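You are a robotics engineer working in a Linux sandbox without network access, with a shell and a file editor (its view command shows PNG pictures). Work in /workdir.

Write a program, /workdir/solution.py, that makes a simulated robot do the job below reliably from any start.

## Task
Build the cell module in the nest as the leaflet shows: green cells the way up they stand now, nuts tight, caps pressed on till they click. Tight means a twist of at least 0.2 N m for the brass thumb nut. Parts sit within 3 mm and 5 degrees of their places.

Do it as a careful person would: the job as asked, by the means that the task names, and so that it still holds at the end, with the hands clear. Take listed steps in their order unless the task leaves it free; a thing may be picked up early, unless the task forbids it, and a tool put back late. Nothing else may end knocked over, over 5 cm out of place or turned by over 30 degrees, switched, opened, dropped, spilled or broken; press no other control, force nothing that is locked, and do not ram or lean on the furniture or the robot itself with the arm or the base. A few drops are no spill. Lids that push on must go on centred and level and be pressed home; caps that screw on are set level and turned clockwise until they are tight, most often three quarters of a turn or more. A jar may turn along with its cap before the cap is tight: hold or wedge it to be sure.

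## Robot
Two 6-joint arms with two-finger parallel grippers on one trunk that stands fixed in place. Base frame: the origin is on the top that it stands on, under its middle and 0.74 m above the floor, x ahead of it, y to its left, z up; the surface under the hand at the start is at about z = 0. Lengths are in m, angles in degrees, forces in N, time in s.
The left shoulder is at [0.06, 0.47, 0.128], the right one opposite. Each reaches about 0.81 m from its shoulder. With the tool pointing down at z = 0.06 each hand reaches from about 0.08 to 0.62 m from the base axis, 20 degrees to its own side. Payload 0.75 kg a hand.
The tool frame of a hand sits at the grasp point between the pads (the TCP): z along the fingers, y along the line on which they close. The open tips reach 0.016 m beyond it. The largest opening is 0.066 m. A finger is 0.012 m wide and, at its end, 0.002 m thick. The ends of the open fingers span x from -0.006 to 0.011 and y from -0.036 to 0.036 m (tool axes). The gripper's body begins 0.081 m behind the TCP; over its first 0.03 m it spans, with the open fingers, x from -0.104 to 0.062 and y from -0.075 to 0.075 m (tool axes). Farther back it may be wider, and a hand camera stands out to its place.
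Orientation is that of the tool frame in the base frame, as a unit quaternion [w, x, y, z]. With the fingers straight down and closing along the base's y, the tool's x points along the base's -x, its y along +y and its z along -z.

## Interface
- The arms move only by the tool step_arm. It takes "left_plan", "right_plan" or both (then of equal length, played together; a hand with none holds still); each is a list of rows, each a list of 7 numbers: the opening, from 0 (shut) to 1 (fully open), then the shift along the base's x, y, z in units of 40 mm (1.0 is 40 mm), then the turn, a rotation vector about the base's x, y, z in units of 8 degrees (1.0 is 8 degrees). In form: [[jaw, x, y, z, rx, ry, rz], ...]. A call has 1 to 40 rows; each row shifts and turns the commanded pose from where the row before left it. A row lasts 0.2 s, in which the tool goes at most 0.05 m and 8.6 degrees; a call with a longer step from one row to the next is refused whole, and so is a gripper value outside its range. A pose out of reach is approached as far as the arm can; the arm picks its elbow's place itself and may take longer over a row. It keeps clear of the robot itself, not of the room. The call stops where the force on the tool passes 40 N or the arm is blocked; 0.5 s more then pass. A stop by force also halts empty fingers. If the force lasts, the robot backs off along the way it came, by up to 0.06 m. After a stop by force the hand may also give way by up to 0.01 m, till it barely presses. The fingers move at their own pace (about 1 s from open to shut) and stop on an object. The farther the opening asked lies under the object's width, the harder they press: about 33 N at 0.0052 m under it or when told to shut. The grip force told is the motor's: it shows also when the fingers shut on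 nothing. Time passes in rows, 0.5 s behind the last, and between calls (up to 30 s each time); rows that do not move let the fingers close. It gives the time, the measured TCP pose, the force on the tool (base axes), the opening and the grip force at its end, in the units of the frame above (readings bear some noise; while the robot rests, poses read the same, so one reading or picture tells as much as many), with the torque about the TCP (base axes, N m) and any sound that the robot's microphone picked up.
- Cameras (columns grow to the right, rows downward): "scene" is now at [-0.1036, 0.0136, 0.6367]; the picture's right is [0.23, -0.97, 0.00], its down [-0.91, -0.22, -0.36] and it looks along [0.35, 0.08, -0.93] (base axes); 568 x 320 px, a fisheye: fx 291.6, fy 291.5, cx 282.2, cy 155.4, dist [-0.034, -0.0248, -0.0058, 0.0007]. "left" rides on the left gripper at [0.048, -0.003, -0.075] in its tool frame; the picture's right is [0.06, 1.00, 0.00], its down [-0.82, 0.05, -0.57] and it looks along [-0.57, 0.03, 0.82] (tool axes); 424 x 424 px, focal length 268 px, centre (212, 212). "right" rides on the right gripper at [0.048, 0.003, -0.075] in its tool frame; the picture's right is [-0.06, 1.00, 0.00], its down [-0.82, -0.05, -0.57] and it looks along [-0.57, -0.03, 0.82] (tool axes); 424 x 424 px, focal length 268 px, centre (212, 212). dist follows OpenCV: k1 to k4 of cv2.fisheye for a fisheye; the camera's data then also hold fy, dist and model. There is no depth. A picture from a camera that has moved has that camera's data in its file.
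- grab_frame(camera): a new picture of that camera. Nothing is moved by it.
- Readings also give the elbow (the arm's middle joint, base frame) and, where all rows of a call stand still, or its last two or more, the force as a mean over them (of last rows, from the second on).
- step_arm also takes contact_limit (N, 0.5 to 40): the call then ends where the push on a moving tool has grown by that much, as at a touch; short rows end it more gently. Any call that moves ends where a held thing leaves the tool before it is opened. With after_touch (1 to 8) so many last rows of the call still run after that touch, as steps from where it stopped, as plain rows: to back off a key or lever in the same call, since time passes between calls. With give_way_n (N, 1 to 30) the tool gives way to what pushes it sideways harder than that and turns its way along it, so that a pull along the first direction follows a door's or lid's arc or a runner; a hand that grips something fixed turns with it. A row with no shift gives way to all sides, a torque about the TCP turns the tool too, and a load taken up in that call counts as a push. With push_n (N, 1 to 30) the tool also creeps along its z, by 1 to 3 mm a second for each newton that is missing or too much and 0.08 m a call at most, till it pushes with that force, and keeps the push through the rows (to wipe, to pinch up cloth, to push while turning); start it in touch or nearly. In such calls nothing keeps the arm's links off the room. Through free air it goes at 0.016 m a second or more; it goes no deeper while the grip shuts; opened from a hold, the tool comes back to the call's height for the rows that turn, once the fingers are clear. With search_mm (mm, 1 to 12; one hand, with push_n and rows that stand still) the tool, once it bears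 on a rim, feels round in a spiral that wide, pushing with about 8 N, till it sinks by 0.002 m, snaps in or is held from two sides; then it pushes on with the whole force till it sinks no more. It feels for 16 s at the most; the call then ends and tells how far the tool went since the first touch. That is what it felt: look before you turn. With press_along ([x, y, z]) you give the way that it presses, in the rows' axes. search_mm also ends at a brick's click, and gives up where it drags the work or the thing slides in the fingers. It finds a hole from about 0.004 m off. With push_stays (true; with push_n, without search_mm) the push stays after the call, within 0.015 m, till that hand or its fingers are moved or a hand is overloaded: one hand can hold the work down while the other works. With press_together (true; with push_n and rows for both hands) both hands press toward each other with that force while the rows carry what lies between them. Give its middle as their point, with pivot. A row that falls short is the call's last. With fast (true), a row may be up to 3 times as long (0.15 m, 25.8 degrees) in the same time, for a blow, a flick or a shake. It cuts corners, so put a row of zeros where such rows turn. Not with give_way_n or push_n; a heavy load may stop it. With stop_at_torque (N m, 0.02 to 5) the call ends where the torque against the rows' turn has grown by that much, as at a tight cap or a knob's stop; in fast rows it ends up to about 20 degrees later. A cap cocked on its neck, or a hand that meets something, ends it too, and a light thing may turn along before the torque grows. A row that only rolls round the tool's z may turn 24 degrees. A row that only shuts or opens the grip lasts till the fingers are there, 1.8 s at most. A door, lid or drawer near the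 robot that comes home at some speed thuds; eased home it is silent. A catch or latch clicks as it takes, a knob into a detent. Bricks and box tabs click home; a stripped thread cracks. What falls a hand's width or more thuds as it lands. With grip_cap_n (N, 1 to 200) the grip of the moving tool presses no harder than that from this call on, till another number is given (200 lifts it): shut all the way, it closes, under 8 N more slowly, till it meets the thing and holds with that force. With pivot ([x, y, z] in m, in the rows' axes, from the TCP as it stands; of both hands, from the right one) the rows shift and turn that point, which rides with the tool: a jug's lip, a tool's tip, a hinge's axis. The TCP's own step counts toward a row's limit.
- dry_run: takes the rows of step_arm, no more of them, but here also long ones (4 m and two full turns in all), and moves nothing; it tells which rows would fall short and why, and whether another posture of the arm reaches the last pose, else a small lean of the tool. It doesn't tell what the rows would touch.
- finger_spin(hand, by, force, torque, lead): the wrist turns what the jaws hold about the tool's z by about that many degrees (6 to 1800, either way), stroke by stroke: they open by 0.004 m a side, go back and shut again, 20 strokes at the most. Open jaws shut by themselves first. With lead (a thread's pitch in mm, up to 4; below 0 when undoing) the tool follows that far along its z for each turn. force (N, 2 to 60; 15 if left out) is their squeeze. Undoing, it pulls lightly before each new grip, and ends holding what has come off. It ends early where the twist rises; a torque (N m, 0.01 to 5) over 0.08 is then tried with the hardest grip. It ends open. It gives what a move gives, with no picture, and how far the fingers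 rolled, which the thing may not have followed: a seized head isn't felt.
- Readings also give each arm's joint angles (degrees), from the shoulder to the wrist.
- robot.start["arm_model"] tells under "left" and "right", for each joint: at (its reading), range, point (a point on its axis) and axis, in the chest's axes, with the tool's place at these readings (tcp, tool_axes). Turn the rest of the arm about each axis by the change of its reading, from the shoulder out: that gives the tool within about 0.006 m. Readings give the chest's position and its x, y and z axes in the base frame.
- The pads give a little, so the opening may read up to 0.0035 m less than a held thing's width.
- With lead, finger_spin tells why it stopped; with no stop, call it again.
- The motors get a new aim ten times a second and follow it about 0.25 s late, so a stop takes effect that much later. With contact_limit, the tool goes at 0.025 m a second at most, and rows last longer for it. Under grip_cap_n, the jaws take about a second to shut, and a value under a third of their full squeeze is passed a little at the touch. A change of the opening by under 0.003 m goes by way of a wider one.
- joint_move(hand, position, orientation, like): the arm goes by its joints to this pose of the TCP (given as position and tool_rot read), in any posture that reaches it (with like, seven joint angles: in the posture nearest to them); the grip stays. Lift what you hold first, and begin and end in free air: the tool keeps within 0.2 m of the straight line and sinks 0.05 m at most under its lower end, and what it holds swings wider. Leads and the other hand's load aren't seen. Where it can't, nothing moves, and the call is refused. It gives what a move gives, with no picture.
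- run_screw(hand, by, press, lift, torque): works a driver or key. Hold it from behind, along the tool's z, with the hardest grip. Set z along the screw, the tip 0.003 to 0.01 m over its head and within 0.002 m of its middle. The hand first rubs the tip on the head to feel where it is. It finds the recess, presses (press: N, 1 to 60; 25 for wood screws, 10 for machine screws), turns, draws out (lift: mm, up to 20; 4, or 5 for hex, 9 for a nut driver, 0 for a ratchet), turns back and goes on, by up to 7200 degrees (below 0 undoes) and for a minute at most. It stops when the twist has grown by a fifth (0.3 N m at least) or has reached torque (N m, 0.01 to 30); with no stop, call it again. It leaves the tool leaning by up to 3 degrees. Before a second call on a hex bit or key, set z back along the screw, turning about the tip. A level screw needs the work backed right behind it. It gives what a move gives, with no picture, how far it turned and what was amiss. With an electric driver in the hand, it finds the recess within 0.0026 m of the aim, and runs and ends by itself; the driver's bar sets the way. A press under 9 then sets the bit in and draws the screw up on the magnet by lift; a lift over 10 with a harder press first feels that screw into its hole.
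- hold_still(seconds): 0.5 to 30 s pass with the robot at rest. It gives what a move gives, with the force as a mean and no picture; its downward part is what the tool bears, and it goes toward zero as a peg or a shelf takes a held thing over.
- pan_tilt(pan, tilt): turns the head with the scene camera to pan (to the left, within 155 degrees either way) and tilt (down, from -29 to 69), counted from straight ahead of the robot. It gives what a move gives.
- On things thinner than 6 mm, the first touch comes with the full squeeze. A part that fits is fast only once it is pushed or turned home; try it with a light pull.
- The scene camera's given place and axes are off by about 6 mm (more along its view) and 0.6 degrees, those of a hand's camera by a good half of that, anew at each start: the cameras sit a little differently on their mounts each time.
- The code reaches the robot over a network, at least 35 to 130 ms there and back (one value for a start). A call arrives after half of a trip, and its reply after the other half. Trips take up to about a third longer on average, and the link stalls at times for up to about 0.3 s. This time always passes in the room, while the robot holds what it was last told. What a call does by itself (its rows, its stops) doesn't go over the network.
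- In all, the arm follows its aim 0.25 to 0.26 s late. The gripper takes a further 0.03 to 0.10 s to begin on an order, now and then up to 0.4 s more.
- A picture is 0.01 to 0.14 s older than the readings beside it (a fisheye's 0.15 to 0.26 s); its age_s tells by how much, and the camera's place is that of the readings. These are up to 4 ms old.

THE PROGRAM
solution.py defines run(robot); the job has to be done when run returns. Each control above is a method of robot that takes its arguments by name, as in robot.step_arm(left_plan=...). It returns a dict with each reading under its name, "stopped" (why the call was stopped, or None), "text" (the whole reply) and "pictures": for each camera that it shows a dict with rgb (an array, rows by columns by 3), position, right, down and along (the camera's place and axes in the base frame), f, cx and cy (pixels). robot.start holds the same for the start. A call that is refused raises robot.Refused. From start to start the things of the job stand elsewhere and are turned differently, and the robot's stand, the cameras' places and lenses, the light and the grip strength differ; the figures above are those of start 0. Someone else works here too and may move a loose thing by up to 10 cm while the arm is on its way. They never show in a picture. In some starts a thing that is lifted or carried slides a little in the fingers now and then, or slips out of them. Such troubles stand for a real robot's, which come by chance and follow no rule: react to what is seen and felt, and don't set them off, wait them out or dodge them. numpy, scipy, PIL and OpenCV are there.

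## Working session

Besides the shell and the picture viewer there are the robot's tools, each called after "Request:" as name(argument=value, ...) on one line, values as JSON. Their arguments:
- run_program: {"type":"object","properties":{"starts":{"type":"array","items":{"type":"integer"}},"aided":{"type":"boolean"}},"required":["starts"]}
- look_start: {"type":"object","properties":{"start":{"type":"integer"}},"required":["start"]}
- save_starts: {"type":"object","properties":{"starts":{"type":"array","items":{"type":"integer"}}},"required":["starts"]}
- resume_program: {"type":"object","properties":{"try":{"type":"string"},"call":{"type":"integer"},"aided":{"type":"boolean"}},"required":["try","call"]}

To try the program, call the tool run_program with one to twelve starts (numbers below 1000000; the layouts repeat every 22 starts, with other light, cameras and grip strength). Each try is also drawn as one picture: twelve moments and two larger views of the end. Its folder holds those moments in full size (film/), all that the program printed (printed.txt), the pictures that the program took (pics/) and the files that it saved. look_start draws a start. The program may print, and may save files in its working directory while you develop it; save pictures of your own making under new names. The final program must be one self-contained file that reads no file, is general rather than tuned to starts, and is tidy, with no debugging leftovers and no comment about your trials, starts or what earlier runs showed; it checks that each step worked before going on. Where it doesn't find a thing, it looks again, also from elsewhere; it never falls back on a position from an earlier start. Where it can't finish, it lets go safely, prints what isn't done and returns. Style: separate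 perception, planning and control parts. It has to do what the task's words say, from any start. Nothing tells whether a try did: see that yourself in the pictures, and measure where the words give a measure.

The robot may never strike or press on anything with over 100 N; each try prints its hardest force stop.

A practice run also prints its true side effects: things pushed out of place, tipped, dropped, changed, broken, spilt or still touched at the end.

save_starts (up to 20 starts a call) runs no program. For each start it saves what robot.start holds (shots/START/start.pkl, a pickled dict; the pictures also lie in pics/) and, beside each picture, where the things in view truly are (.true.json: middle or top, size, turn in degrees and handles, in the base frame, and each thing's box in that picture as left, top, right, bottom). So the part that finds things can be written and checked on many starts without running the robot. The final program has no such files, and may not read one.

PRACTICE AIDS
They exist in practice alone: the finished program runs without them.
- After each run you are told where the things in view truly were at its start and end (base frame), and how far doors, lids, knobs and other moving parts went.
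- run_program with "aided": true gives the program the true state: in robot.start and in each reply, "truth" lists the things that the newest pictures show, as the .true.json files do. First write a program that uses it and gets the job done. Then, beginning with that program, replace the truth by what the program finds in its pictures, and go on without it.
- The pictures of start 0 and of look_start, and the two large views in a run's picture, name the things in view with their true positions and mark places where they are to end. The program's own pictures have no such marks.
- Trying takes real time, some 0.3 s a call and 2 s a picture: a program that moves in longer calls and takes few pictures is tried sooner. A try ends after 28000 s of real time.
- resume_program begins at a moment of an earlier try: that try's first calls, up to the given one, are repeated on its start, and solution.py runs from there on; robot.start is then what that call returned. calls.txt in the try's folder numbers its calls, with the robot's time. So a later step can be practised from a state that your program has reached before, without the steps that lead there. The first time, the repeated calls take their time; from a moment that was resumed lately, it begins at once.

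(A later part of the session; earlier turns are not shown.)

```bash
cd /workdir && cat src/50_control.py src/60_handling.py
```

```text
# ======================================================================================
# Control: the arms
# ======================================================================================

ROW_SHIFT, ROW_TURN, MOST_ROWS = 40.0, 8.0, 40

# By how much a joint's command must lead it, against friction and sag, to move it forwards or
# backwards. The shoulder's backward lead grows with the tool's distance.
FORWARD_LEAD = np.array([0.1, -0.32, -0.12, 0.15, 0.12, 0.15])
BACKWARD_LEAD = np.array([-0.1, 0, -0.72, -0.15, -0.22, -0.15])
BACKWARD_LEAD_PER_MM = np.array([0, -0.0032, 0, 0, 0, 0])
STANDING_LEAD = np.array([0, -0.8, -0.4, 0, 0, 0])


class Setback(Exception):
    """A step went wrong. The thing named with it, if any, has to be looked for again."""

    def __init__(self, reason, thing=None):
        super().__init__(reason)
        self.thing = thing


class Load:
    """A thing in the fingers: its pose in the tool's frame, and the opening that holds it."""

    def __init__(self, thing, in_hand, opening):
        self.thing, self.in_hand, self.opening = thing, in_hand, opening


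class Arm:
    """One arm. It is told true tool poses, and turns them into commands for its soft joints."""

    def __init__(self, rig, hand):
        self.rig, self.hand, self.model = rig, hand, ArmModel(hand)
        self.read(rig.robot.start)
        self.command, self.command_known, self.jaw, self.load = self.joints, False, 1.0, None
        self.model.mount = inverse(self.model.nominal(self.joints)) @ camera_pose(rig.robot.start["pictures"][hand])
        self.correction = np.eye(4)

    def read(self, reply):
        """Takes the readings; the joint angles are sharpened with the finer tool position."""
        joints = np.delete(reply[self.hand + "_joint angles"], 2)
        axes = Rotation.from_quat(np.roll(reply[self.hand + "_tool_rot"], -1)).as_matrix()
        tool = frame(1000 * np.array(reply[self.hand + "_position"]), axes)
        weights = np.array([10, 10, 10, 30, 30, 30.0])
        rows = np.vstack([self.model.jacobian(joints) * weights[:, None], 35 * np.eye(6)])
        misses = np.append(step_between(self.model.nominal(joints), tool) * weights, np.zeros(6))
        self.joints = joints + np.linalg.lstsq(rows, misses, rcond=None)[0]
        self.opening = 1000 * reply[self.hand + "_width"]
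        self.twist = reply[self.hand + "_torque"][2]

    @property
    def pose(self):
        return self.correction @ self.model.tool(self.joints)

    def joints_for(self, pose):
        return self.model.joints(inverse(self.correction) @ pose)

    def points(self, opening=None):
        """Points on the hand and on its load, in the tool's frame."""
        points = hand_points(opening or max(self.opening, self.jaw * FULL_OPENING))
        if self.load:
            return np.vstack([points, carry(self.load.in_hand, shape_points(self.load.thing.name))])
        return points

    def call(self, control, **arguments):
        """Calls the robot, and keeps track of the load."""
        reply = self.rig.call(control, **arguments)
        if self.load:
            thing = self.load.thing
            thing.pose = self.pose @ self.load.in_hand
            if self.opening < 4 or "left the tool" in (reply["stopped"] or ""):
                self.load, self.command, self.command_known = None, self.joints, False
                raise Setback(f"the {thing.name} slipped out of the fingers", thing)
        return reply

    def swing(self, joints):
        """Lets the robot find its own way to these joint angles; the command is then known exactly."""
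        target = self.model.nominal(joints)
        quaternion = np.roll(Rotation.from_matrix(target[:3, :3]).as_quat(), 1)
        self.call("joint_move", hand=self.hand, position=(target[:3, 3] / 1000).tolist(),
                  orientation=quaternion.tolist(), like=np.insert(joints, 2, 0).tolist())
        self.command, self.command_known = joints, True

    def collect(self):
        """In free air, makes sure of the command again after a stop."""
        if not self.command_known:
            self.swing(self.joints + STANDING_LEAD)

    @property
    def rolled(self):
        """How far the hand is turned clockwise from the middle of its range."""
        return -self.model.side * self.joints[5]

    def run(self, commands, **options):
        """One row for each command. After a stop, the command lies where the tool got to."""
        if np.isnan(commands).any():
            raise Setback("a pose is out of reach")
        for first in range(0, len(commands), MOST_ROWS):
            batch = np.array([self.command, *commands[first:first + MOST_ROWS]])
            aims = [self.model.nominal(command) for command in batch]
            steps = [step_between(a, b) / np.repeat([ROW_SHIFT, ROW_TURN], 3) for a, b in zip(aims, aims[1:])]
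            plan = {self.hand + "_plan": [[self.jaw, *step.tolist()] for step in steps]}
            reply = self.call("step_arm", **plan, **options)
            self.command = batch[-1]
            if "push_n" in options:
                self.command, self.command_known = self.joints, False
            elif reply["stopped"]:
                between = np.vstack([np.linspace(a, b, 30) for a, b in zip(batch, batch[1:])])
                here = self.model.nominal(self.joints)
                self.command = min(between, key=lambda command: length(step_between(here, self.model.nominal(command))))
                self.command_known = False
            if reply["stopped"]:
                break
        return reply

    def lead_for(self, start, end, lead):
        """The lead that takes the joints from start to end, given the lead that they have."""
        travel, radius = end - start, length(self.model.nominal(end)[:2, 3] - self.model.shoulder[:2])
        usual = np.where(travel > 0, FORWARD_LEAD, BACKWARD_LEAD + radius * BACKWARD_LEAD_PER_MM)
        least = np.where(travel > 0, np.maximum(lead, usual), np.minimum(lead, usual))
        wanted = least + 0.7 * ramp(np.abs(travel), 0.2, 0.8) * (usual - least)
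        return lead + ramp(np.abs(travel), 0.02, 0.08) * (wanted - lead)

    def follow(self, legs, **options):
        """Follows legs of joint angles."""
        joints, lead, commands = self.joints, np.clip(self.command - self.joints, -2.2, 1.0), []
        for leg in legs:
            wanted = self.lead_for(joints, leg[-1], lead)
            shares = ramp(np.arange(1, len(leg) + 1), 0, min(2, len(leg) / 2))
            commands += list(leg + lead + shares[:, None] * (wanted - lead))
            joints, lead = leg[-1], wanted
        return self.run(commands, **options)

    def glide(self, pose, stride=14.0, **options):
        """Goes to a pose in a straight line, by so many millimetres a row."""
        start = self.pose
        step = step_between(start, pose)
        count = max(2, math.ceil(max(length(step[:3]) / stride, length(step[3:]) / LEG_TURN)))
        leg = self.joints_for(np.array([nudged(start, step * k / count) for k in range(1, count + 1)]))
        return self.follow([leg[:max(1, np.isfinite(leg).all(1).sum())]], **options)

    def roll(self, angle, stride, **options):
        """Turns the hand clockwise, by so many degrees a row, with the last joint alone."""
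        last = -self.model.side * angle * np.eye(6)[5]
        return self.run(np.linspace(self.command, self.command + last, math.ceil(abs(angle) / stride) + 1)[1:], **options)

    def set_fingers(self, opening):
        self.jaw = min(1.0, opening / FULL_OPENING)
        return self.run([self.command])

    def look(self):
        picture = self.rig.robot.grab_frame(camera=self.hand)["pictures"][self.hand]
        return View(picture, self.rig.bodies(self), self.model, self.joints, self.opening)


class Rig:
    """The robot: both arms and the head."""

    def __init__(self, robot):
        self.robot, self.heard = robot, ""
        self.arms = [Arm(self, hand) for hand in HANDS]
        self.models = [arm.model for arm in self.arms]

    def call(self, control, **arguments):
        try:
            reply = getattr(self.robot, control)(**arguments)
        except self.robot.Refused as refusal:
            raise Setback(f"the robot refused a move ({refusal})") from refusal
        self.heard += reply.get("heard") or ""
        for arm in self.arms:
            arm.read(reply)
        return reply

    def other(self, arm):
        return self.arms[1 - self.arms.index(arm)]

    def look(self, pan, tilt):
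        self.call("pan_tilt", pan=pan, tilt=tilt)
        self.call("hold_still", seconds=0.5)
        return View(self.robot.grab_frame(camera="scene")["pictures"]["scene"], self.bodies())

    def bodies(self, but=None):
        return [part for arm in self.arms if arm is not but for part in arm.model.body(arm.joints, arm.opening)]


# ======================================================================================
# Control: handling things
# ======================================================================================

PARKED = (260, 470, 260, 0, 0, 0)
TOUCH = 16
NUT_OPENING, STROKE, MOST_STROKES = 37.0, 316.0, 16
CLICK = "snap"

# The twist that is read at a tight nut: 0.2 N m, a margin, and the friction of the wrist.
TIGHT = 0.42


def mirrored(side, x, y, z, heading, pitch, roll):
    return frame((x, side * y, z), tool_axes(side * heading, pitch, side * roll))


class Handler:
    """Takes things up, carries them and puts them down, and checks each step in the pictures."""

    def __init__(self, rig, bench):
        self.rig, self.bench = rig, bench

    def surroundings(self, arm):
        return self.bench.without(arm.load and arm.load.thing)

    def go(self, arm, pose):
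        """Takes an arm through free air to a pose."""
        arm.collect()
        arm.correction = np.eye(4)
        legs = plan_way(arm.model, arm.joints, arm.joints_for(pose), Terrain(self.surroundings(arm)), arm.points())
        if legs is None:
            raise Setback("there is no free way for the arm")
        if arm.follow(legs)["stopped"]:
            raise Setback("the arm was stopped on its way")

    def park(self, arm):
        parked = mirrored(arm.model.side, *PARKED)
        if length(step_between(arm.pose, parked)) > 30:
            self.go(arm, parked)

    def travel(self, arm, pose):
        """The same as go, once the other arm is out of the way."""
        self.park(self.rig.other(arm))
        self.go(arm, pose)

    def hover(self, arm, pose, opening=None):
        return Terrain(self.surroundings(arm), pose[:3, 3]).hover(pose, arm.points(opening))

    def rise(self, arm):
        arm.glide(self.hover(arm, arm.pose))
        arm.collect()

    def free(self, arm):
        """Empties a hand, whatever it was doing, and takes it up into free air."""
        if not arm.load and arm.jaw == 0:
            arm.set_fingers(arm.opening + 10)
        if Terrain(self.surroundings(arm), arm.pose[:3, 3]).clearance(arm.pose, arm.points(), BODY_MARGIN) < 12:
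            self.rise(arm)
        if arm.load:
            resting = plan_rest(arm.load, self.surroundings(arm), arm.model)
            if resting is None:
                raise Setback(f"there is no room to put the {arm.load.thing.name} down")
            self.set_down(arm, *resting)

    def pick(self, move):
        arm, thing = self.rig.arms[move.arm], move.thing
        thing.pose = move.start
        arm.jaw = min(1.0, (move.opening + 10) / FULL_OPENING)
        above = self.hover(arm, thing.pose @ move.grip, move.opening)
        height = above[2, 3] - (thing.pose @ move.grip)[2, 3]
        self.travel(arm, shifted(above, -0.6 * height * above[:3, 2] * (1, 1, 0)))
        self.confirm(arm, thing)
        grasp = thing.pose @ move.grip
        arm.jaw = move.opening / FULL_OPENING
        for up, stride in ((height, 14), (min(height - 10, 24), 14), (5, 10), (0, 10)):
            if arm.glide(shifted(grasp, Z * up), stride)["stopped"]:
                raise Setback(f"the hand met something on its way to the {thing.name}", thing)
        if not self.pinch(arm, move.width, move.opening):
            arm.glide(shifted(grasp, 2 * Z))
            if not self.pinch(arm, move.width, move.opening):
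                raise Setback(f"the fingers missed the {thing.name}", thing)
        offset = inverse(arm.pose) @ grasp
        in_hand = frame(offset[:3, 3] * (1, 0, 1), turn(turn_vector(offset[:3, :3]) * Y)) @ inverse(move.grip)
        arm.load, self.rig.heard = Load(thing, in_hand, arm.opening), ""
        self.rise(arm)
        return arm

    def confirm(self, arm, thing):
        """Looks whether a loose thing and its neighbours are where they are thought to be."""
        views = [arm.look()]
        if not self.bench.confirm(thing, views):
            raise Setback(f"the {thing.name} is not where it was", thing)
        self.bench.forget_vanished(views)
        if self.bench.lost:
            raise Setback("things on the bench have moved")
        return views

    @staticmethod
    def pinch(arm, width, opening):
        """Shuts the fingers. If they do not stop at the width, they are opened again."""
        arm.set_fingers(0)
        holding = abs(arm.opening + 1.2 - width) < 3.2
        if not holding:
            arm.set_fingers(opening)
        return holding

    def look_at_module(self, arm):
        view = arm.look()
        self.bench.find_module(view)
        arm.correction = view.tool @ inverse(arm.model.tool(arm.joints))
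        return view

    def sight(self, arm):
        """Looks at the thing in the hand and at the module below it."""
        load = arm.load
        load.in_hand, share = self.bench.find_held(self.look_at_module(arm), load.thing, load.in_hand)
        return share

    def bring(self, arm, pose, stride=14.0, **options):
        """Glides until the load has a pose."""
        return arm.glide(pose @ inverse(arm.load.in_hand), stride, **options)

    def lower(self, arm, pose):
        """Lowers the load gently towards a pose, as far as it will go."""
        for _ in range(3):
            height = arm.pose[2, 3]
            if not self.bring(arm, pose, 3, contact_limit=TOUCH)["stopped"] or height - arm.pose[2, 3] < 1:
                break

    def let_go(self, arm, opening):
        arm.load = None
        arm.set_fingers(opening)
        self.rise(arm)

    def set_down(self, arm, pose, opening):
        """Puts the load down on the bench."""
        thing = arm.load.thing
        self.travel(arm, self.hover(arm, pose @ inverse(arm.load.in_hand)))
        self.sight(arm)
        for up in (14, 5):
            self.bring(arm, shifted(pose, Z * up))
        self.lower(arm, shifted(pose, -Z))
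        self.let_go(arm, opening)
        thing.pose = pose
        self.confirm(arm, thing)

    def line_up(self, arm, goal, mouth):
        """Brings the load to just above its mouth, in line with the goal."""
        self.bring(arm, shifted(goal(), Z * (mouth + 14)))
        if self.sight(arm) < 0.2:
            raise Setback(f"the {arm.load.thing.name} has shifted in the fingers")
        for up in (8, 5.5, 4):
            self.bring(arm, shifted(goal(), Z * (mouth + up)))
            if length(step_between(goal(), arm.load.thing.pose)[:2]) < 0.8:
                break

    def insert(self, arm, move, seat):
        """Lowers the load into its seat and lets it go there."""
        thing = arm.load.thing

        def goal():
            return like_pose(thing, seat.goal(self.bench), move.end)

        self.travel(arm, self.hover(arm, shifted(goal(), Z * seat.mouth) @ inverse(arm.load.in_hand)))
        self.sight(arm)
        for _ in range(4):
            self.line_up(arm, goal, seat.mouth)
            self.lower(arm, shifted(goal(), Z * (seat.release - 2)))
            self.sight(arm)
            miss = step_between(goal(), thing.pose)
            if miss[2] < seat.release + 4.2 and length(miss[:2]) < 7:
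                self.let_go(arm, move.release)
                return self.check(arm, thing, seat)
            arm.glide(shifted(arm.pose, Z * (seat.mouth + 20 - miss[2])))
            arm.collect()
        raise Setback(f"the {thing.name} does not go into its seat")

    def check(self, arm, thing, seat):
        """Looks whether a thing sits in its seat."""
        view, goal = self.look_at_module(arm), like_pose(thing, seat.goal(self.bench), thing.pose)
        score = self.bench.find_over(thing, goal, seat.mouth + 3, [view.between_fingers()], [view.fingers])
        if score < 0.5 * STOCK[thing.name][1] or not seat.holds(self.bench, thing):
            raise Setback(f"the {thing.name} does not sit in its seat", thing)

    def reach_over(self, thing, opening):
        """Takes a hand, pointing straight down, to above a thing."""
        number, pose = plan_reach(thing.pose[:3, 3] + 25 * Z, self.rig.models)
        arm = self.rig.arms[number]
        arm.jaw = opening / FULL_OPENING
        self.travel(arm, self.hover(arm, pose))
        return arm

    def tighten(self, nut, seat):
        """Runs a nut down its stud, stroke by stroke, until it bears the twist."""
        arm = self.reach_over(nut, NUT_OPENING)
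        for _ in range(MOST_STROKES):
            arm.collect()
            arm.roll(-STROKE / 2 - arm.rolled, 22)
            self.check(arm, nut, seat)
            grip = frame(nut.pose[:3, 3] + Z * (HUB_TOP + TIP), turn_onto(arm.pose[:3, 2], -Z) @ arm.pose[:3, :3])
            for _ in range(3):
                if length(step_between(arm.pose, grip)[:3] * (1, 1, 0.5)) > 0.8:
                    arm.glide(grip)
            if not self.pinch(arm, 2 * NUT_RADIUS, NUT_OPENING):
                raise Setback("the fingers missed the nut", nut)
            tight = arm.roll(STROKE, 8, stop_at_torque=0.3)["stopped"] and self.wind_up(arm)
            if tight and nut.pose[2, 3] - seat.goal(self.bench)[2, 3] < 6:
                self.let_go(arm, NUT_OPENING)
                return self.check(arm, nut, seat)
            if tight:
                arm.roll(-STROKE / 2 - arm.rolled, 8)
            arm.set_fingers(NUT_OPENING)
        raise Setback("the nut does not come tight", nut)

    @staticmethod
    def wind_up(arm):
        """Turns the hand on by small steps. Tells whether the twist rose to that of a tight nut."""
        for _ in range(12):
            if arm.twist < TIGHT and arm.rolled < STROKE / 2 + 8:
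                arm.roll(2.5, 2.5)
        return arm.twist >= TIGHT

    def press(self, cap, seat):
        """Presses on a cap with the shut fingertips until it clicks."""
        arm = self.reach_over(cap, 40)
        self.check(arm, cap, seat)
        top = frame(cap.pose[:3, 3] + CAP_TOP * Z, arm.pose[:3, :3]) @ frame((-PAD_X, 0, -TIP))
        arm.set_fingers(0)
        for up in (16, 7, 3):
            arm.glide(shifted(top, Z * up))
        for force in (14, 20, 27):
            if CLICK not in self.rig.heard:
                arm.run([arm.command] * 8, push_n=force, press_along=[0, 0, -1])
        self.rise(arm)
        arm.set_fingers(40)
        self.check(arm, cap, seat)
        if CLICK not in self.rig.heard:
            raise Setback(f"the {cap.name} does not click", cap)
```

```bash
cd /workdir && cat src/70_job.py dev/trace.py dev/load.py dev/dbg.py dev/sh.py dev/par.sh dev/p1.py dev/f2.py
```

```text
# ======================================================================================
# Control: looking for things
# ======================================================================================

# Where the left hand looks from: x, y, z, heading, pitch and roll. The right hand mirrors it.
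SURVEY = np.array([(220, 120, 270, 0, -30, 0), (240, 200, 190, -35, 5, 25), (340, 160, 160, -70, 25, -20),
                   (260, 130, 200, -95, 10, 20), (140, 200, 220, -90, -30, 0), (70, 190, 220, -100, -5, 0),
                   (130, 130, 230, -175, 0, 0), (220, 360, 270, -120, -30, 0), (380, 280, 270, -170, -30, 0),
                   (380, 40, 270, -170, -30, 0), (460, 200, 270, 90, -30, 0), (380, 440, 270, 150, -30, 0),
                   (400, 400, 270, 30, -10, 0)])
SURVEY_CHANGES = ((-30, -30, -30, 25, 10, 0), (20, 30, -20, -25, 10, 0), (0, 0, 0, 0, 0, 0))
HEAD_POSES = ((0, 62), (15, 56), (-15, 68))
FLOORS = (0, 18, 36, 54, 72)


class Scout:
    """Takes the cameras round the bench to find the things."""

    def __init__(self, rig, bench, handler):
        self.rig, self.bench, self.handler = rig, bench, handler
        self.survey_changes = itertools.cycle(SURVEY_CHANGES)
        self.headings = itertools.count(0, 37)

    def tour(self, arm, stations):
        """Looks from some stations high over the bench, of which nothing need be known."""
        views = []
        for station in stations:
            arm.swing(arm.model.joints(mirrored(arm.model.side, *station)))
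            arm.set_fingers(FULL_OPENING)
            views.append(arm.look())
        arm.swing(arm.model.joints(mirrored(arm.model.side, *PARKED)))
        return views

    def survey(self, head_pose):
        """Finds the nest, calibrates the arms, and takes stock of the bench."""
        rig, bench = self.rig, self.bench
        for arm in rig.arms:
            self.tour(arm, [])
        overview = rig.look(*head_pose)
        if not bench.find_nest(overview):
            raise Setback("the nest is not in sight")
        views = [view for arm in rig.arms for view in self.tour(arm, SURVEY)]
        if bench.calibrate(overview, views, rig.models) < 0.4:
            raise Setback("the hand cameras do not agree with the head camera")
        bench.find_leaflet([overview, *views])
        bench.take_stock([overview, *views])
        bench.recalibrate(views, rig.models)
        bench.note_way_up(views)

    def look_from(self, number, pose):
        arm = self.rig.arms[number]
        arm.jaw = 1.0
        self.handler.travel(arm, pose)
        return arm.look()

    def look_round(self, place, distance):
        """Views of a place from four sides, which differ from one time to the next."""
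        first = next(self.headings)
        looks = [plan_look(place, sights_round(first + heading, distance), self.bench.things, self.rig.models)
                 for heading in range(0, 360, 90)]
        return [self.look_from(*look) for look in sorted(filter(None, looks), key=lambda look: look[0])]

    def take_stock(self, views, area=BENCH):
        self.bench.forget_vanished(views)
        for floor in FLOORS:
            self.bench.take_stock(views, area, floor)

    def look_everywhere(self):
        views, stations = [], SURVEY + next(self.survey_changes)
        for number, model in enumerate(self.rig.models):
            poses = [mirrored(model.side, *station) for station in stations]
            views += [self.look_from(number, pose) for pose in poses if model.reaches(pose)]
        self.take_stock(views)

    def search(self, lost, seat):
        """Looks for a lost thing round its last place, and then farther and farther off."""
        bench, goal = self.bench, seat.goal(self.bench)
        at_seat = lost.name == seat.name and length((lost.pose - goal)[:2, 3]) < 20
        place = goal[:3, 3] if at_seat else lost.centre * (1, 1, 0) + 20 * Z
        for distance in (240, 330):
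            if lost.name in bench.missing():
                views = self.look_round(place, distance)
                if at_seat and bench.find_over(lost, like_pose(lost, goal, lost.pose), seat.mouth + 3, views) > STOCK[lost.name][1]:
                    bench.add(lost)
                self.take_stock(views, Chart(place[:2] - 0.7 * distance, place[:2] + 0.7 * distance, 2.0))
        if lost.name in bench.missing():
            self.look_everywhere()

    def inspect(self, thing):
        """Looks at the ends of a cell or cap, the upper one first, until it is sure which is which."""
        outwards = sorted((thing.pose[:3, 2], -thing.pose[:3, 2]), key=lambda outward: -outward[2])
        for outward in outwards:
            if thing in self.bench.unsure and outward[2] > -0.5:
                end = thing.centre + outward * thing.shape.centre[2]
                if look := plan_look(end, sights_of_end(outward), self.bench.things, self.rig.models):
                    views = [self.look_from(*look)]
                    if not self.bench.confirm(thing, views):
                        raise Setback(f"the {thing.name} is not where it was", thing)
                    self.bench.tell_ends(thing, views)


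# ======================================================================================
# Control: the job
# ======================================================================================

MOST_STEPS = 20


class Builder:
    """Fills the seats in their order. Each step starts from what is known of the bench, so after
    a setback the next step simply takes up the job as it then stands."""

    def __init__(self, robot):
        self.rig, self.bench = Rig(robot), Bench()
        self.handler = Handler(self.rig, self.bench)
        self.scout = Scout(self.rig, self.bench, self.handler)
        self.trouble = None

    def attempt(self, action, *arguments):
        """Tells whether an action went through without a setback."""
        try:
            action(*arguments)
            return True
        except Setback as setback:
            self.trouble = setback
            if setback.thing in self.bench.things:
                self.bench.forget(setback.thing)
            return False

    def step(self, seat):
        """Does the next thing that a seat needs."""
        bench, handler = self.bench, self.handler
        for arm in self.rig.arms:
            handler.free(arm)
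        while bench.lost:
            self.scout.search(bench.lost.pop(), seat)
        if not bench.loose(seat.name):
            self.scout.look_everywhere()
        for part in bench.loose(seat.name):
            self.scout.inspect(part)
            if seat.holds(bench, part):
                return self.fasten(part, seat)
        self.carry(seat)

    def carry(self, seat):
        parts = self.bench.loose(seat.name)
        if not parts:
            raise Setback(f"the {seat.name} cannot be found")
        move = plan_for_seat(self.bench, seat, self.rig.models)
        if move is None:
            raise Setback(f"there is no way to grip the {seat.name}", parts[0])
        arm = self.handler.pick(move)
        if move.final:
            self.handler.insert(arm, move, seat)
        else:
            self.handler.set_down(arm, move.end, move.release)

    def fasten(self, part, seat):
        if seat.name == "nut":
            self.handler.tighten(part, seat)
        if seat.name.endswith("cap") and CLICK not in self.rig.heard:
            self.handler.press(part, seat)
        part.pose = seat.goal(self.bench)
        self.bench.module.append(part)

    def build(self):
        module, steps = self.bench.module, [0] * len(SEATS)
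        if not any(self.attempt(self.scout.survey, head_pose) for head_pose in HEAD_POSES):
            return
        if self.bench.missing():
            self.attempt(self.scout.look_everywhere)
        while len(module) < len(SEATS) and steps[len(module)] < MOST_STEPS:
            steps[len(module)] += 1
            self.attempt(self.step, SEATS[len(module)])

    def withdraw(self):
        """Lets go of everything and takes the hands clear."""
        for arm in self.rig.arms:
            self.handler.free(arm)
            self.handler.park(arm)


def run(robot):
    builder = Builder(robot)
    builder.build()
    trouble, undone = builder.trouble, [seat.name for seat in SEATS[len(builder.bench.module):]]
    if not any(builder.attempt(builder.withdraw) for _ in range(3)):
        print(f"The hands could not be taken clear: {builder.trouble}.")
    print(f"Not fitted: {', '.join(undone)}. Last trouble: {trouble}." if undone else "The module is built.")
import pickle, time, os, traceback, base64, zlib
np.set_printoptions(precision=2, suppress=True, linewidth=200)
_LOG=open('log.txt','w'); _T0=time.process_time()
def log(*a):
    print('[%d]'%Recorder.n,*a,file=_LOG,flush=True)
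class Recorder:
    n=0; truth=[]
    def __init__(s, robot):
        s._r = robot; s.start = robot.start; s.Refused = robot.Refused; s._f = open('rec.pkl', 'wb'); s._put(('start', {}, s._strip(robot.start)))
    def _strip(s,r):
        r=dict(r)
        if 'pictures' in r: r['pictures']={c:{k:v for k,v in p.items() if k!='rgb'} for c,p in r['pictures'].items()}
        return r
    def _put(s, x): pickle.dump(x, s._f); s._f.flush()
    def __getattr__(s, name):
        def f(**kw):
            try: r = getattr(s._r, name)(**kw)
            except s.Refused as e: Recorder.n+=REFUSED_COUNTS; s._put((name, kw, str(e))); log('REFUSED',name,e); raise
            Recorder.n += 1; s._put((name, kw, s._strip(r))); Recorder.last=r
            if r.get('truth'): Recorder.truth=r['truth']
            if name!='grab_frame':
                head=r['text'].split('clock:')[0].strip(); extra=[l for l in r['text'].split('clock:')[-1].split('\n')[1:] if not l.startswith(('left_','right_','chest','head','left joints','right joints'))]
                if r['stopped'] or head not in('','taken') or extra: log('  >>',name,str(r['stopped'])[:75] if name=='step_arm' and len(extra)==1 and not head and r['stopped'] else (head,extra))
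            return r
        return f
REFUSED_COUNTS=0
def state(b):
    th=b.bench.things[len(STANDS):]
    return dict(n=Recorder.n,things=[(t.name,{k:v for k,v in vars(t).items() if k not in('name','shape')}) for t in th],module=[th.index(t) for t in b.bench.module],unsure=[i for i,t in enumerate(th) if t in b.bench.unsure],lost=[(t.name,t.pose) for t in b.bench.lost],heard=b.rig.heard,
        arms=[dict(errors=a.model.errors,mount=a.model.mount,command=a.command,jaw=a.jaw,correction=a.correction,joints=a.joints,opening=a.opening,known=a.command_known,load=a.load and (th.index(a.load.thing),a.load.in_hand,a.load.opening)) for a in b.rig.arms])
def checkpoint(b,tag=''):
    pickle.dump(state(b),open('cp%d.pkl'%Recorder.n,'wb')); log('CHECKPOINT',tag,'cpu %.0f'%(time.process_time()-_T0))
def restore(b,st):
    Recorder.n=st['n']; th=[]
    for n,d in st['things']: t=make(n,d['pose']); vars(t).update(d); th.append(t)
    b.bench.things+=th; m=st['module']; b.bench.module+=[th[k] for k in (m.values() if isinstance(m,dict) else m)]
    b.bench.unsure={th[k] for k in st.get('unsure',[])}; b.bench.lost=[make(*x) for x in st.get('lost',[])]; b.rig.heard=st.get('heard','')
    for a,d in zip(b.rig.arms,st['arms']):
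        a.model.errors=d['errors']; a.model.mount=d['mount']; a.command=d['command']; a.jaw=d['jaw']; a.correction=d['correction']; a.command_known=False
        if d.get('load'): a.load=Load(th[d['load'][0]],*d['load'][1:])
def bgr(v,g=0.8): return (np.clip(v.image[...,::-1]*0.62,0,1)**g*255).astype(np.uint8)
def snap(tag,v,things,scene=()):
    S=2; im=cv2.resize(bgr(v),None,fx=S,fy=S,interpolation=cv2.INTER_CUBIC)
    c,_=cv2.findContours(cv2.resize((~v.clear).astype(np.uint8),None,fx=S,fy=S,interpolation=cv2.INTER_NEAREST),cv2.RETR_LIST,cv2.CHAIN_APPROX_SIMPLE); cv2.drawContours(im,c,-1,(255,255,0),1)
    if things:
        t,px,n=v.edges_in_sight(edge_table(things,True),Obstacles([*things,*scene])); m,s=v.find_edges(px,n,t[:,HUE].astype(int),2)
        for p,a,b in zip(px,m,s): cv2.circle(im,tuple(np.round((p+.5)*S-.5).astype(int).tolist()),1,(255,0,255) if abs(a)<1 and b>.02 else (0,0,255),-1)
    cv2.imwrite('o%04d_%s.jpg'%(Recorder.n,tag),im[::-1,::-1] if v.model else im,[cv2.IMWRITE_JPEG_QUALITY,88])
def P(p): return '%s %s'%(p[:3,3].round(1),turn_vector(p[:3,:3]).round(1))

def wrap(cls,name):
    def deco(f):
        orig=getattr(cls,name) if isinstance(cls,type) else cls[name]
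        g=lambda *a,**k: f(orig,*a,**k)
        if isinstance(cls,type): setattr(cls,name,g)
        else: cls[name]=g
        return f
    return deco
CUR=dict(goal=None)
@wrap(globals(),'plan_move')
def _(orig,bench,things,goal,*a,**k):
    m=orig(bench,things,goal,*a,**k)
    if m is None: log('PLAN NONE',things[0].name,[P(t.pose) for t in things])
    else: log('PLAN',m.thing.name,HANDS[m.arm],'cost %.2f'%m.cost,'final' if m.final else 'via '+P(m.end),P(m.start),'lean %.0f %.0f'%tuple(angle_between((p@m.grip)[:3,2],-Z) for p in(m.start,m.end)),'grip',P(m.grip),'open %.0f %.0f'%(m.opening,m.release))
    return m
@wrap(globals(),'like_pose')
def _(orig,*a):
    CUR['goal']=orig(*a); return CUR['goal']
def off(arm): return step_between(CUR['goal'],arm.load.thing.pose) if CUR['goal'] is not None and arm.load else None
LAST={}
@wrap(Arm,'look')
def _(orig,s):
    LAST['view']=orig(s); return LAST['view']
@wrap(Arm,'read')
def _(orig,s,r):
    s.force=np.array(r[s.hand+'_wrist_force']); return orig(s,r)
@wrap(globals(),'credibility')
def _(orig,views,things,scene):
    sc=orig(views,things,scene); LAST['score']=sc.max()
    for t,x in zip(things,sc): t.score=x
    return sc
@wrap(Handler,'sight')
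def _(orig,s,arm):
    g0=arm.load.in_hand; share=orig(s,arm); t=arm.load.thing; v=LAST['view']
    snap('sight',v.between_fingers(),[t,*s.bench.named('nest','rest'),*s.bench.module],[v.fingers,*s.bench.things])
    log('  sight %.2f'%share,'moved',step_between(g0,arm.load.in_hand),'slack',v.slack[:3],'off',off(arm)); return share
@wrap(Handler,'bring')
def _(orig,s,arm,*a,**k):
    r=orig(s,arm,*a,**k); log('    bring',off(arm),arm.force); return r
@wrap(Handler,'set_down')
def _(orig,s,arm,pose,opening):
    CUR['goal']=pose; log('  set_down',P(pose)); return orig(s,arm,pose,opening)
@wrap(Bench,'confirm')
def _(orig,s,t,views):
    p=t.pose; ok=orig(s,t,views); snap('confirm',views[-1],[t],s.things); log('  confirm',t.name,ok,'%.2f'%t.score,step_between(p,t.pose)); return ok
@wrap(Bench,'find_over')
def _(orig,s,t,goal,hi,views,hiding=()):
    sc=orig(s,t,goal,hi,views,hiding); snap('over',views[-1],[t],[*s.things,*hiding]); m=t.corners-t.at(like_pose(t,goal,t.pose)).corners
    log('  over',t.name,'%.2f'%sc,step_between(goal,t.pose),'side %.1f up %.1f ptp %.1f'%(length(m[:,:2]).max(),m[:,2].mean(),np.ptp(m[:,2])),'slack',views[-1].slack[:3]); return sc
@wrap(Bench,'tell_ends')
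def _(orig,s,t,views):
    m=end_marks(views,t,s.without(t)); r=orig(s,t,views); log('  ENDS',t.name,*m,'turned' if r else '','unsure' if t in s.unsure else '',P(t.pose)); return r
@wrap(Bench,'forget')
def _(orig,s,t):
    log('  FORGET',t.name,P(t.pose)); return orig(s,t)
@wrap(Bench,'add')
def _(orig,s,t):
    if Recorder.n>90 or t.tilt>15: log('  found',t.name,'%.2f'%getattr(t,'score',-1),P(t.pose),'tilt %.0f'%t.tilt)
    return orig(s,t)
@wrap(Arm,'roll')
def _(orig,s,a,stride,**k):
    q=s.rolled; r=orig(s,a,stride,**k)
    if a>0: log('    rolled %.1f to %.1f twist %.2f'%(s.rolled-q,s.rolled,s.twist),'%.1f'%s.opening,s.force)
    return r
@wrap(Arm,'set_fingers')
def _(orig,s,o):
    r=orig(s,o)
    if o==0: log('    shut %.1f'%s.opening,s.force)
    return r
@wrap(Scout,'look_everywhere')
def _(orig,s):
    log('EVERYWHERE',s.bench.missing()); orig(s); log('  missing',s.bench.missing())
@wrap(Setback,'__init__')
def _(orig,s,*a):
    log('SETBACK',a[0]); orig(s,*a)
@wrap(Builder,'step')
def _(orig,s,seat):
    if len(s.bench.module)>=UPTO or Recorder.n>MAXCALLS: raise KeyboardInterrupt
    checkpoint(s,'%d %s t=%.0f'%(len(s.bench.module),seat.name,Recorder.last.get('clock',0) if hasattr(Recorder,'last') else 0)); return orig(s,seat)
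@wrap(Builder,'__init__')
def _(orig,s,robot):
    if robot.start['clock']>1:
        eye=dict(position=[0,0,0],right=[1,0,0],down=[0,1,0],along=[0,0,1]); robot.start={**robot.start,'pictures':{h:eye for h in HANDS}}
    orig(s,robot); LAST['builder']=s
    if robot.start['clock']>1:
        j=np.concatenate([np.delete(robot.start[h+'_joint angles'],2) for h in HANDS])
        restore(s,min(STATES,key=lambda st:np.abs(np.concatenate([a['joints'] for a in st['arms']])-j).sum())); s.scout.survey=lambda pose:None
UPTO=99; MAXCALLS=2200
_run=run
def run(robot):
    try: _run(Recorder(robot))
    except KeyboardInterrupt: print('cut short at',len(LAST['builder'].bench.module))
    except Exception: log(traceback.format_exc()); print(traceback.format_exc()[-600:])
    checkpoint(LAST['builder'],'end')
from dbg import *
import glob
def records(path):
    out=[]
    with open(path+'/rec.pkl','rb') as f:
        while True:
            try: n,k,r=pickle.load(f)
            except EOFError: break
            if isinstance(r,dict):
                for p in r.get('pictures',{}).values(): p['rgb']=cv2.imdecode(np.frombuffer(p.pop('png'),np.uint8),1)
            out.append((n,k,r))
    return out
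class Dummy: pass
def survey_dir(s): return glob.glob('/workdir/runs/00[89]_start%d'%s)[0]
def load(path):
    if isinstance(path,int): path=survey_dir(path)
    rec=records(path); d=Dummy(); d.start=rec[0][2]; rig=Rig(d); views=[]; truth=[]
    for n,k,r in rec:
        if not isinstance(r,dict): continue
        for t in r.get('truth') or []:
            truth=[u for u in truth if not(u['name']==t['name'] and ('green' not in t['name'] or np.hypot(*np.subtract(u['centre'],t['centre'])[:2])<0.008))]+[t]
        if n=='grab_frame':
            c=k['camera']; p=r['pictures'][c]
            if c=='scene': v=View(p,rig.bodies())
            else: a=rig.arms[HANDS.index(c)]; v=View(p,rig.bodies(a),a.model,a.joints,a.opening)
            v.cam=c; v.rgb=p['rgb']; v.arm_joints={h:a.joints for h,a in zip(HANDS,rig.arms)}; views.append(v)
        elif 'clock' in r:
            for a in rig.arms: a.read(r)
    return rig,views,truth
def loadcal(s):
    rig,views,truth=load(s)
    fx,err=pickle.load(open('/workdir/tmp/cal%d.pkl'%s,'rb'))
    for h,a in zip(HANDS,rig.arms): a.model.errors=err[h]
    for v in views: v.update()
    return rig,views,truth,{k:make(k,p) for k,p in fx.items()}
def quickcal(rig,views,fx):
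    things=list(fx.values()); rest=fx['rest']; alld=[]
    for hand,arm in zip(HANDS,rig.arms):
        hv=[v for v in views[:21] if v.cam==hand]
        order=[v for v in hv if len(v.edges_in_sight(edge_table([rest]),Obstacles([]))[1])>25]
        adjust(order,[sliding(rest,.1,.1)],[],(60,50,40,30,20,15,10,7,5,3),models=[arm.model]); alld+=order
    r=adjust(alld,[sliding(t,5,1) for t in things],things,(4,3,3,2,2),models=[a.model for a in rig.arms])
    for v in views: v.update()
    return r
def onplane(v,o,a,b,ar,br,S=4,grid=10,g=0.6,lab=20):
    """picture on plane o+a*u+b*w, u in ar (to the right), w in br (downwards)"""
    n,m=int((ar[1]-ar[0])*S),int((br[1]-br[0])*S); o2=o+a*ar[0]+b*br[0]
    H=v.matrix@inverse(v.pose)[:3]@np.array([[*a/S,0],[*b/S,0],[*o2,1]]).T
    im=cv2.warpPerspective(bgr(v,g),H,(n,m),flags=cv2.INTER_CUBIC|cv2.WARP_INVERSE_MAP); ov=im.copy()
    for u in range(int(np.ceil(ar[0]/grid)*grid),int(ar[1]),grid):
        x=int(round((u-ar[0])*S)); cv2.line(ov,(x,0),(x,m),(0,255,255) if u else (0,0,255),1)
        if u%lab==0: cv2.putText(im,str(u),(x+1,m-3),0,.35,(0,0,255),1)
    for w in range(int(np.ceil(br[0]/grid)*grid),int(br[1]),grid):
        y=int(round((w-br[0])*S)); cv2.line(ov,(0,y),(n,y),(0,255,255) if w else (0,0,255),1)
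        if w%lab==0: cv2.putText(im,str(w),(1,y-1),0,.35,(0,0,255),1)
    return cv2.addWeighted(im,.75,ov,.25,0)
def loadbench(s):
    th,err=pickle.load(open('/workdir/tmp/found%d.pkl'%s,'rb')); b=Bench(); b.things+=[make(n,p) for n,p in th]
    models=[ArmModel(h) for h in HANDS]
    for m,e in zip(models,err): m.errors=e
    return b,models
class Run:
    def __init__(s,name):
        s.dir='/workdir/runs/'+name; s.rec=[]
        with open(s.dir+'/rec.pkl','rb') as f:
            while True:
                try: s.rec.append(pickle.load(f))
                except EOFError: break
        s.rec=[r for r in s.rec if isinstance(r[2],dict)]
        s.cps=sorted(int(os.path.basename(f)[2:-4]) for f in glob.glob(s.dir+'/cp*.pkl'))
        s.base=0 if 'pictures' in s.rec[0][2] and s.rec[0][2]['clock']<0.5 else s.cps[0]
    def state(s,n,after=False):
        k=min(c for c in s.cps if c>=n) if after else max([c for c in s.cps if c<=n],default=s.cps[0])
        st=pickle.load(open(s.dir+'/cp%d.pkl'%k,'rb')); d=Dummy()
        eye=dict(position=[0,0,0],right=[1,0,0],down=[0,1,0],along=[0,0,1])
        d.start={**[r[2] for r in s.rec[:n-s.base+1] if 'clock' in r[2]][-1],'pictures':{h:eye for h in HANDS}}
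        b=Builder(d); th=[]
        for nm,dd in st['things']: t=make(nm,dd['pose']); vars(t).update(dd); th.append(t)
        b.bench.things+=th
        b.bench.module={i:th[k] for i,k in st['module'].items()} if isinstance(st['module'],dict) else [th[k] for k in st['module']]
        for a,dd in zip(b.rig.arms,st['arms']): a.model.errors=dd['errors']; a.model.mount=dd['mount']
        return b
    def view(s,n,b=None):
        b=b or s.state(n); name,k,r=s.rec[n-s.base]; c=k['camera']; p=dict(r['pictures'][c])
        last=[r[2] for r in s.rec[:n-s.base+1] if 'clock' in r[2]][-1]
        for a in b.rig.arms: a.read(last)
        num=sum(1 for r in s.rec[:n-s.base+1] if r[0]=='grab_frame')
        files=sorted((f for f in glob.glob(s.dir+'/pics/*.png') if not os.path.basename(f).startswith('000')),key=lambda f:int(os.path.basename(f).split('_')[0]))
        p['rgb']=cv2.imread(files[num-1])[...,::-1]; assert c in files[num-1]
        if c=='scene': v=View(p,b.rig.bodies())
        else: a=b.rig.arms[HANDS.index(c)]; v=View(p,b.rig.bodies(a),a.model,a.joints,a.opening); v.arm=a
        v.cam=c; v.rgb=p['rgb']; return v
    def grabs(s): return [i+s.base for i,r in enumerate(s.rec) if r[0]=='grab_frame']
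import os
import sys; sys.path.insert(0,'/workdir/dev')
from sol import *
import pickle,time
np.set_printoptions(precision=2,suppress=True,linewidth=200)
def bgr(v,g=0.8): return (np.clip(v.image[...,::-1]*0.62,0,1)**g*255).astype(np.uint8)
def overlay(v,things,scene=(),S=2,g=0.8,rot=True,mask=True,reach=2.5):
    im=cv2.resize(bgr(v,g),None,fx=S,fy=S,interpolation=cv2.INTER_CUBIC)
    if mask:
        c,_=cv2.findContours(cv2.resize((~v.clear).astype(np.uint8),None,fx=S,fy=S,interpolation=cv2.INTER_NEAREST),cv2.RETR_LIST,cv2.CHAIN_APPROX_SIMPLE); cv2.drawContours(im,c,-1,(255,255,0),1)
    if things:
        t,px,n=v.edges_in_sight(edge_table(things),Obstacles([*things,*scene])); m,s=v.find_edges(px,n,t[:,HUE].astype(int),reach)
        for p,a,b in zip(px,m,s): cv2.circle(im,tuple(np.round((p+.5)*S-.5).astype(int).tolist()),1,(255,0,255) if abs(a)<1 and b>.02 else (0,0,255),-1)
    return im[::-1,::-1].copy() if rot and v.model else im
def sheet(ims,cols,out='/workdir/tmp/m.png',labels=None):
    H=max(i.shape[0] for i in ims); W=max(i.shape[1] for i in ims)
    ims=[cv2.cvtColor(i,cv2.COLOR_GRAY2BGR) if i.ndim==2 else i for i in ims]
    ims=[cv2.copyMakeBorder(i,0,H-i.shape[0],0,W-i.shape[1],0) for i in ims]
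    if labels is not None:
        for i,l in zip(ims,labels): cv2.putText(i,str(l),(4,14),0,0.5,(0,255,255),1)
    while len(ims)%cols: ims.append(np.zeros_like(ims[0]))
    cv2.imwrite(out,np.vstack([np.hstack(ims[i:i+cols]) for i in range(0,len(ims),cols)]))

def zoom(v,things,scene=(),half=60,size=240,g=0.7,P=None,dots=True):
    P=things[0].centre if P is None else P
    c=v.project(P); d=(P-v.eye)@v.pose[:3,2]; s=size/2/(half*v.matrix[0,0]/d); sg=-1 if v.model else 1
    M=np.array([[sg*s,0,size/2-sg*s*c[0]],[0,sg*s,size/2-sg*s*c[1]]])
    im=bgr(v,g); im[~v.clear]=im[~v.clear]//2+np.uint8([40,20,0]); im=cv2.warpAffine(im,M,(size,size),flags=cv2.INTER_CUBIC)
    if things and dots:
        t,px,n=v.edges_in_sight(edge_table(things),Obstacles([*things,*scene])); m,st=v.find_edges(px,n,t[:,HUE].astype(int),2)
        for p,a,b in zip(px@M[:,:2].T+M[:,2],m,st): cv2.circle(im,tuple(np.round(p).astype(int).tolist()),1,(255,0,255) if abs(a)<.9 and b>.02 else (0,0,255),-1)
    return im
def plot(series,xr,yr,title='',size=(300,220),lines=False):
    W,H=size; im=np.full((H,W,3),255,np.uint8)
    P=lambda x,y:(int(round((x-xr[0])/(xr[1]-xr[0])*(W-1))),int(round((yr[1]-y)/(yr[1]-yr[0])*(H-1))))
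    def ticks(r):
        s=10**np.floor(np.log10((r[1]-r[0])/2.5)); s*= 1 if (r[1]-r[0])/s<=8 else 2 if (r[1]-r[0])/s<=16 else 5
        return np.arange(np.ceil(r[0]/s),np.floor(r[1]/s)+1)*s
    for x in ticks(xr): cv2.line(im,P(x,yr[0]),P(x,yr[1]),(120,)*3 if abs(x)<1e-9 else (220,)*3); cv2.putText(im,'%g'%round(x,4),(P(x,0)[0]+1,H-2),0,.33,(0,0,0))
    for y in ticks(yr): cv2.line(im,P(xr[0],y),P(xr[1],y),(120,)*3 if abs(y)<1e-9 else (220,)*3); cv2.putText(im,'%g'%round(y,4),(1,P(0,y)[1]-1),0,.33,(0,0,0))
    C={'r':(0,0,255),'b':(255,0,0),'g':(0,160,0),'k':(0,0,0),'m':(255,0,255),'c':(200,200,0)}
    for x,y,c in series:
        pts=[P(a,b) for a,b in zip(x,y)]
        for p in pts: cv2.circle(im,p,1 if lines else 2,C[c],-1)
        if lines: cv2.polylines(im,[np.int32(pts)],False,C[c])
    cv2.putText(im,title,(40,12),0,.42,(0,0,0)); cv2.rectangle(im,(0,0),(W-1,H-1),(0,0,0)); return im
import sys,cv2,numpy as np,glob,os
from dbg import sheet
# sh.py dir size cols patterns...
d,size,cols=sys.argv[1],int(sys.argv[2]),int(sys.argv[3]); fs=[f for p in sys.argv[4:] for f in sorted(glob.glob('/workdir/runs/%s/%s'%(d,p)))]
ims=[cv2.imread(f) for f in fs]
ims=[i[::-1,::-1] if 'pics' in f and 'scene' not in f else i for i,f in zip(ims,fs)]
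sheet([cv2.resize(i,(size,size*i.shape[0]//i.shape[1]),interpolation=cv2.INTER_AREA if size<i.shape[1] else cv2.INTER_CUBIC) for i in ims],cols,labels=[os.path.basename(f) for f in fs])
#!/bin/bash
export OMP_NUM_THREADS=1 OPENBLAS_NUM_THREADS=1
python $1 0 1 2 3 4 5 6 7 8 9 > ../tmp/o1 2>&1 & python $1 10 11 12 13 14 15 16 17 18 19 > ../tmp/o2 2>&1; wait; cat ../tmp/o1 ../tmp/o2
from load import *
def desc(m):
    if m is None: return 'NONE'
    a,b=m.start@m.grip,m.end@m.grip
    return '%s%.0f/%.0f c%.1f'%('LR'[m.arm],angle_between(a[:3,2],-Z),angle_between(b[:3,2],-Z),m.cost)
for s in map(int,sys.argv[1:]):
    b,models=loadbench(s); t=time.time(); out=[]
    for seat in SEATS:
        txt=seat.name[:3]+':'; show=False
        for hop in range(6):
            if not b.loose(seat.name): txt+='MISSING'; show=True; break
            m=plan_for_seat(b,seat,models); txt+=('' if m is None or m.final else '(%s)'%m.thing.name[:3])+desc(m)+' '
            show|= m is None or not m.final or m.cost>2.5
            if m is None: break
            m.thing.pose=m.end
            if m.final: m.thing.pose=seat.goal(b); b.module.append(m.thing); break
        if show: out.append(txt)
    print(s,'%.0fs'%(time.time()-t),'| '.join(out),flush=True)
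from load import *
import sol
_c=sol.credibility
def cred(v,th,sc):
    r=_c(v,th,sc)
    for t,x in zip(th,r): t.score=x
    return r
sol.credibility=cred
TN={'carrier':'carrier','plate':'plate','cell':'green','copper bar':'copper','aluminium bar':'alumin'}
for s in map(int,sys.argv[1:]):
    rig,views,truth=load(s); t=time.time(); b=Bench(); models=[a.model for a in rig.arms]
    ok=b.find_nest(views[0]); out=[]
    out.append('cal %.2f'%b.calibrate(views[0],views[1:],models))
    b.find_leaflet(views)
    b.take_stock(views); e0=[m.errors.copy() for m in models]
    b.recalibrate(views[1:],models)
    b.note_way_up(views[1:]); out.append(str(b.pale_end_up))
    for x in list(b.unsure): b.tell_ends(x,views[1:])
    for name,(n,_) in STOCK.items():
        f=b.named(name); txt='%s %.2f'%(name[:4],min([x.score for x in f],default=0))
        if len(f)<n: txt+=' FEW%d'%len(f)
        if name in TN and f:
            T=np.array([u['centre'] for u in truth if TN[name] in u['name']])*1000
            c=np.array([carry(x.pose,(x.shape.corners.min(0)+x.shape.corners.max(0))/2) for x in f[:n]])
            e=length(c[:,None]-T).min(1).max()
            if e>11: txt+=' ERR%.0f'%e
        if name.endswith(('bar','cap')) and f and f[0].tilt>5: txt+=' t%.0f'%f[0].tilt
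        out.append(txt)
    print(s,'%.0fs'%(time.time()-t),'; '.join(out),flush=True)
    pickle.dump(([(k.name,k.pose) for k in b.things[3:]],[m.errors for m in models]),open('../tmp/found%d.pkl'%s,'wb'))
```

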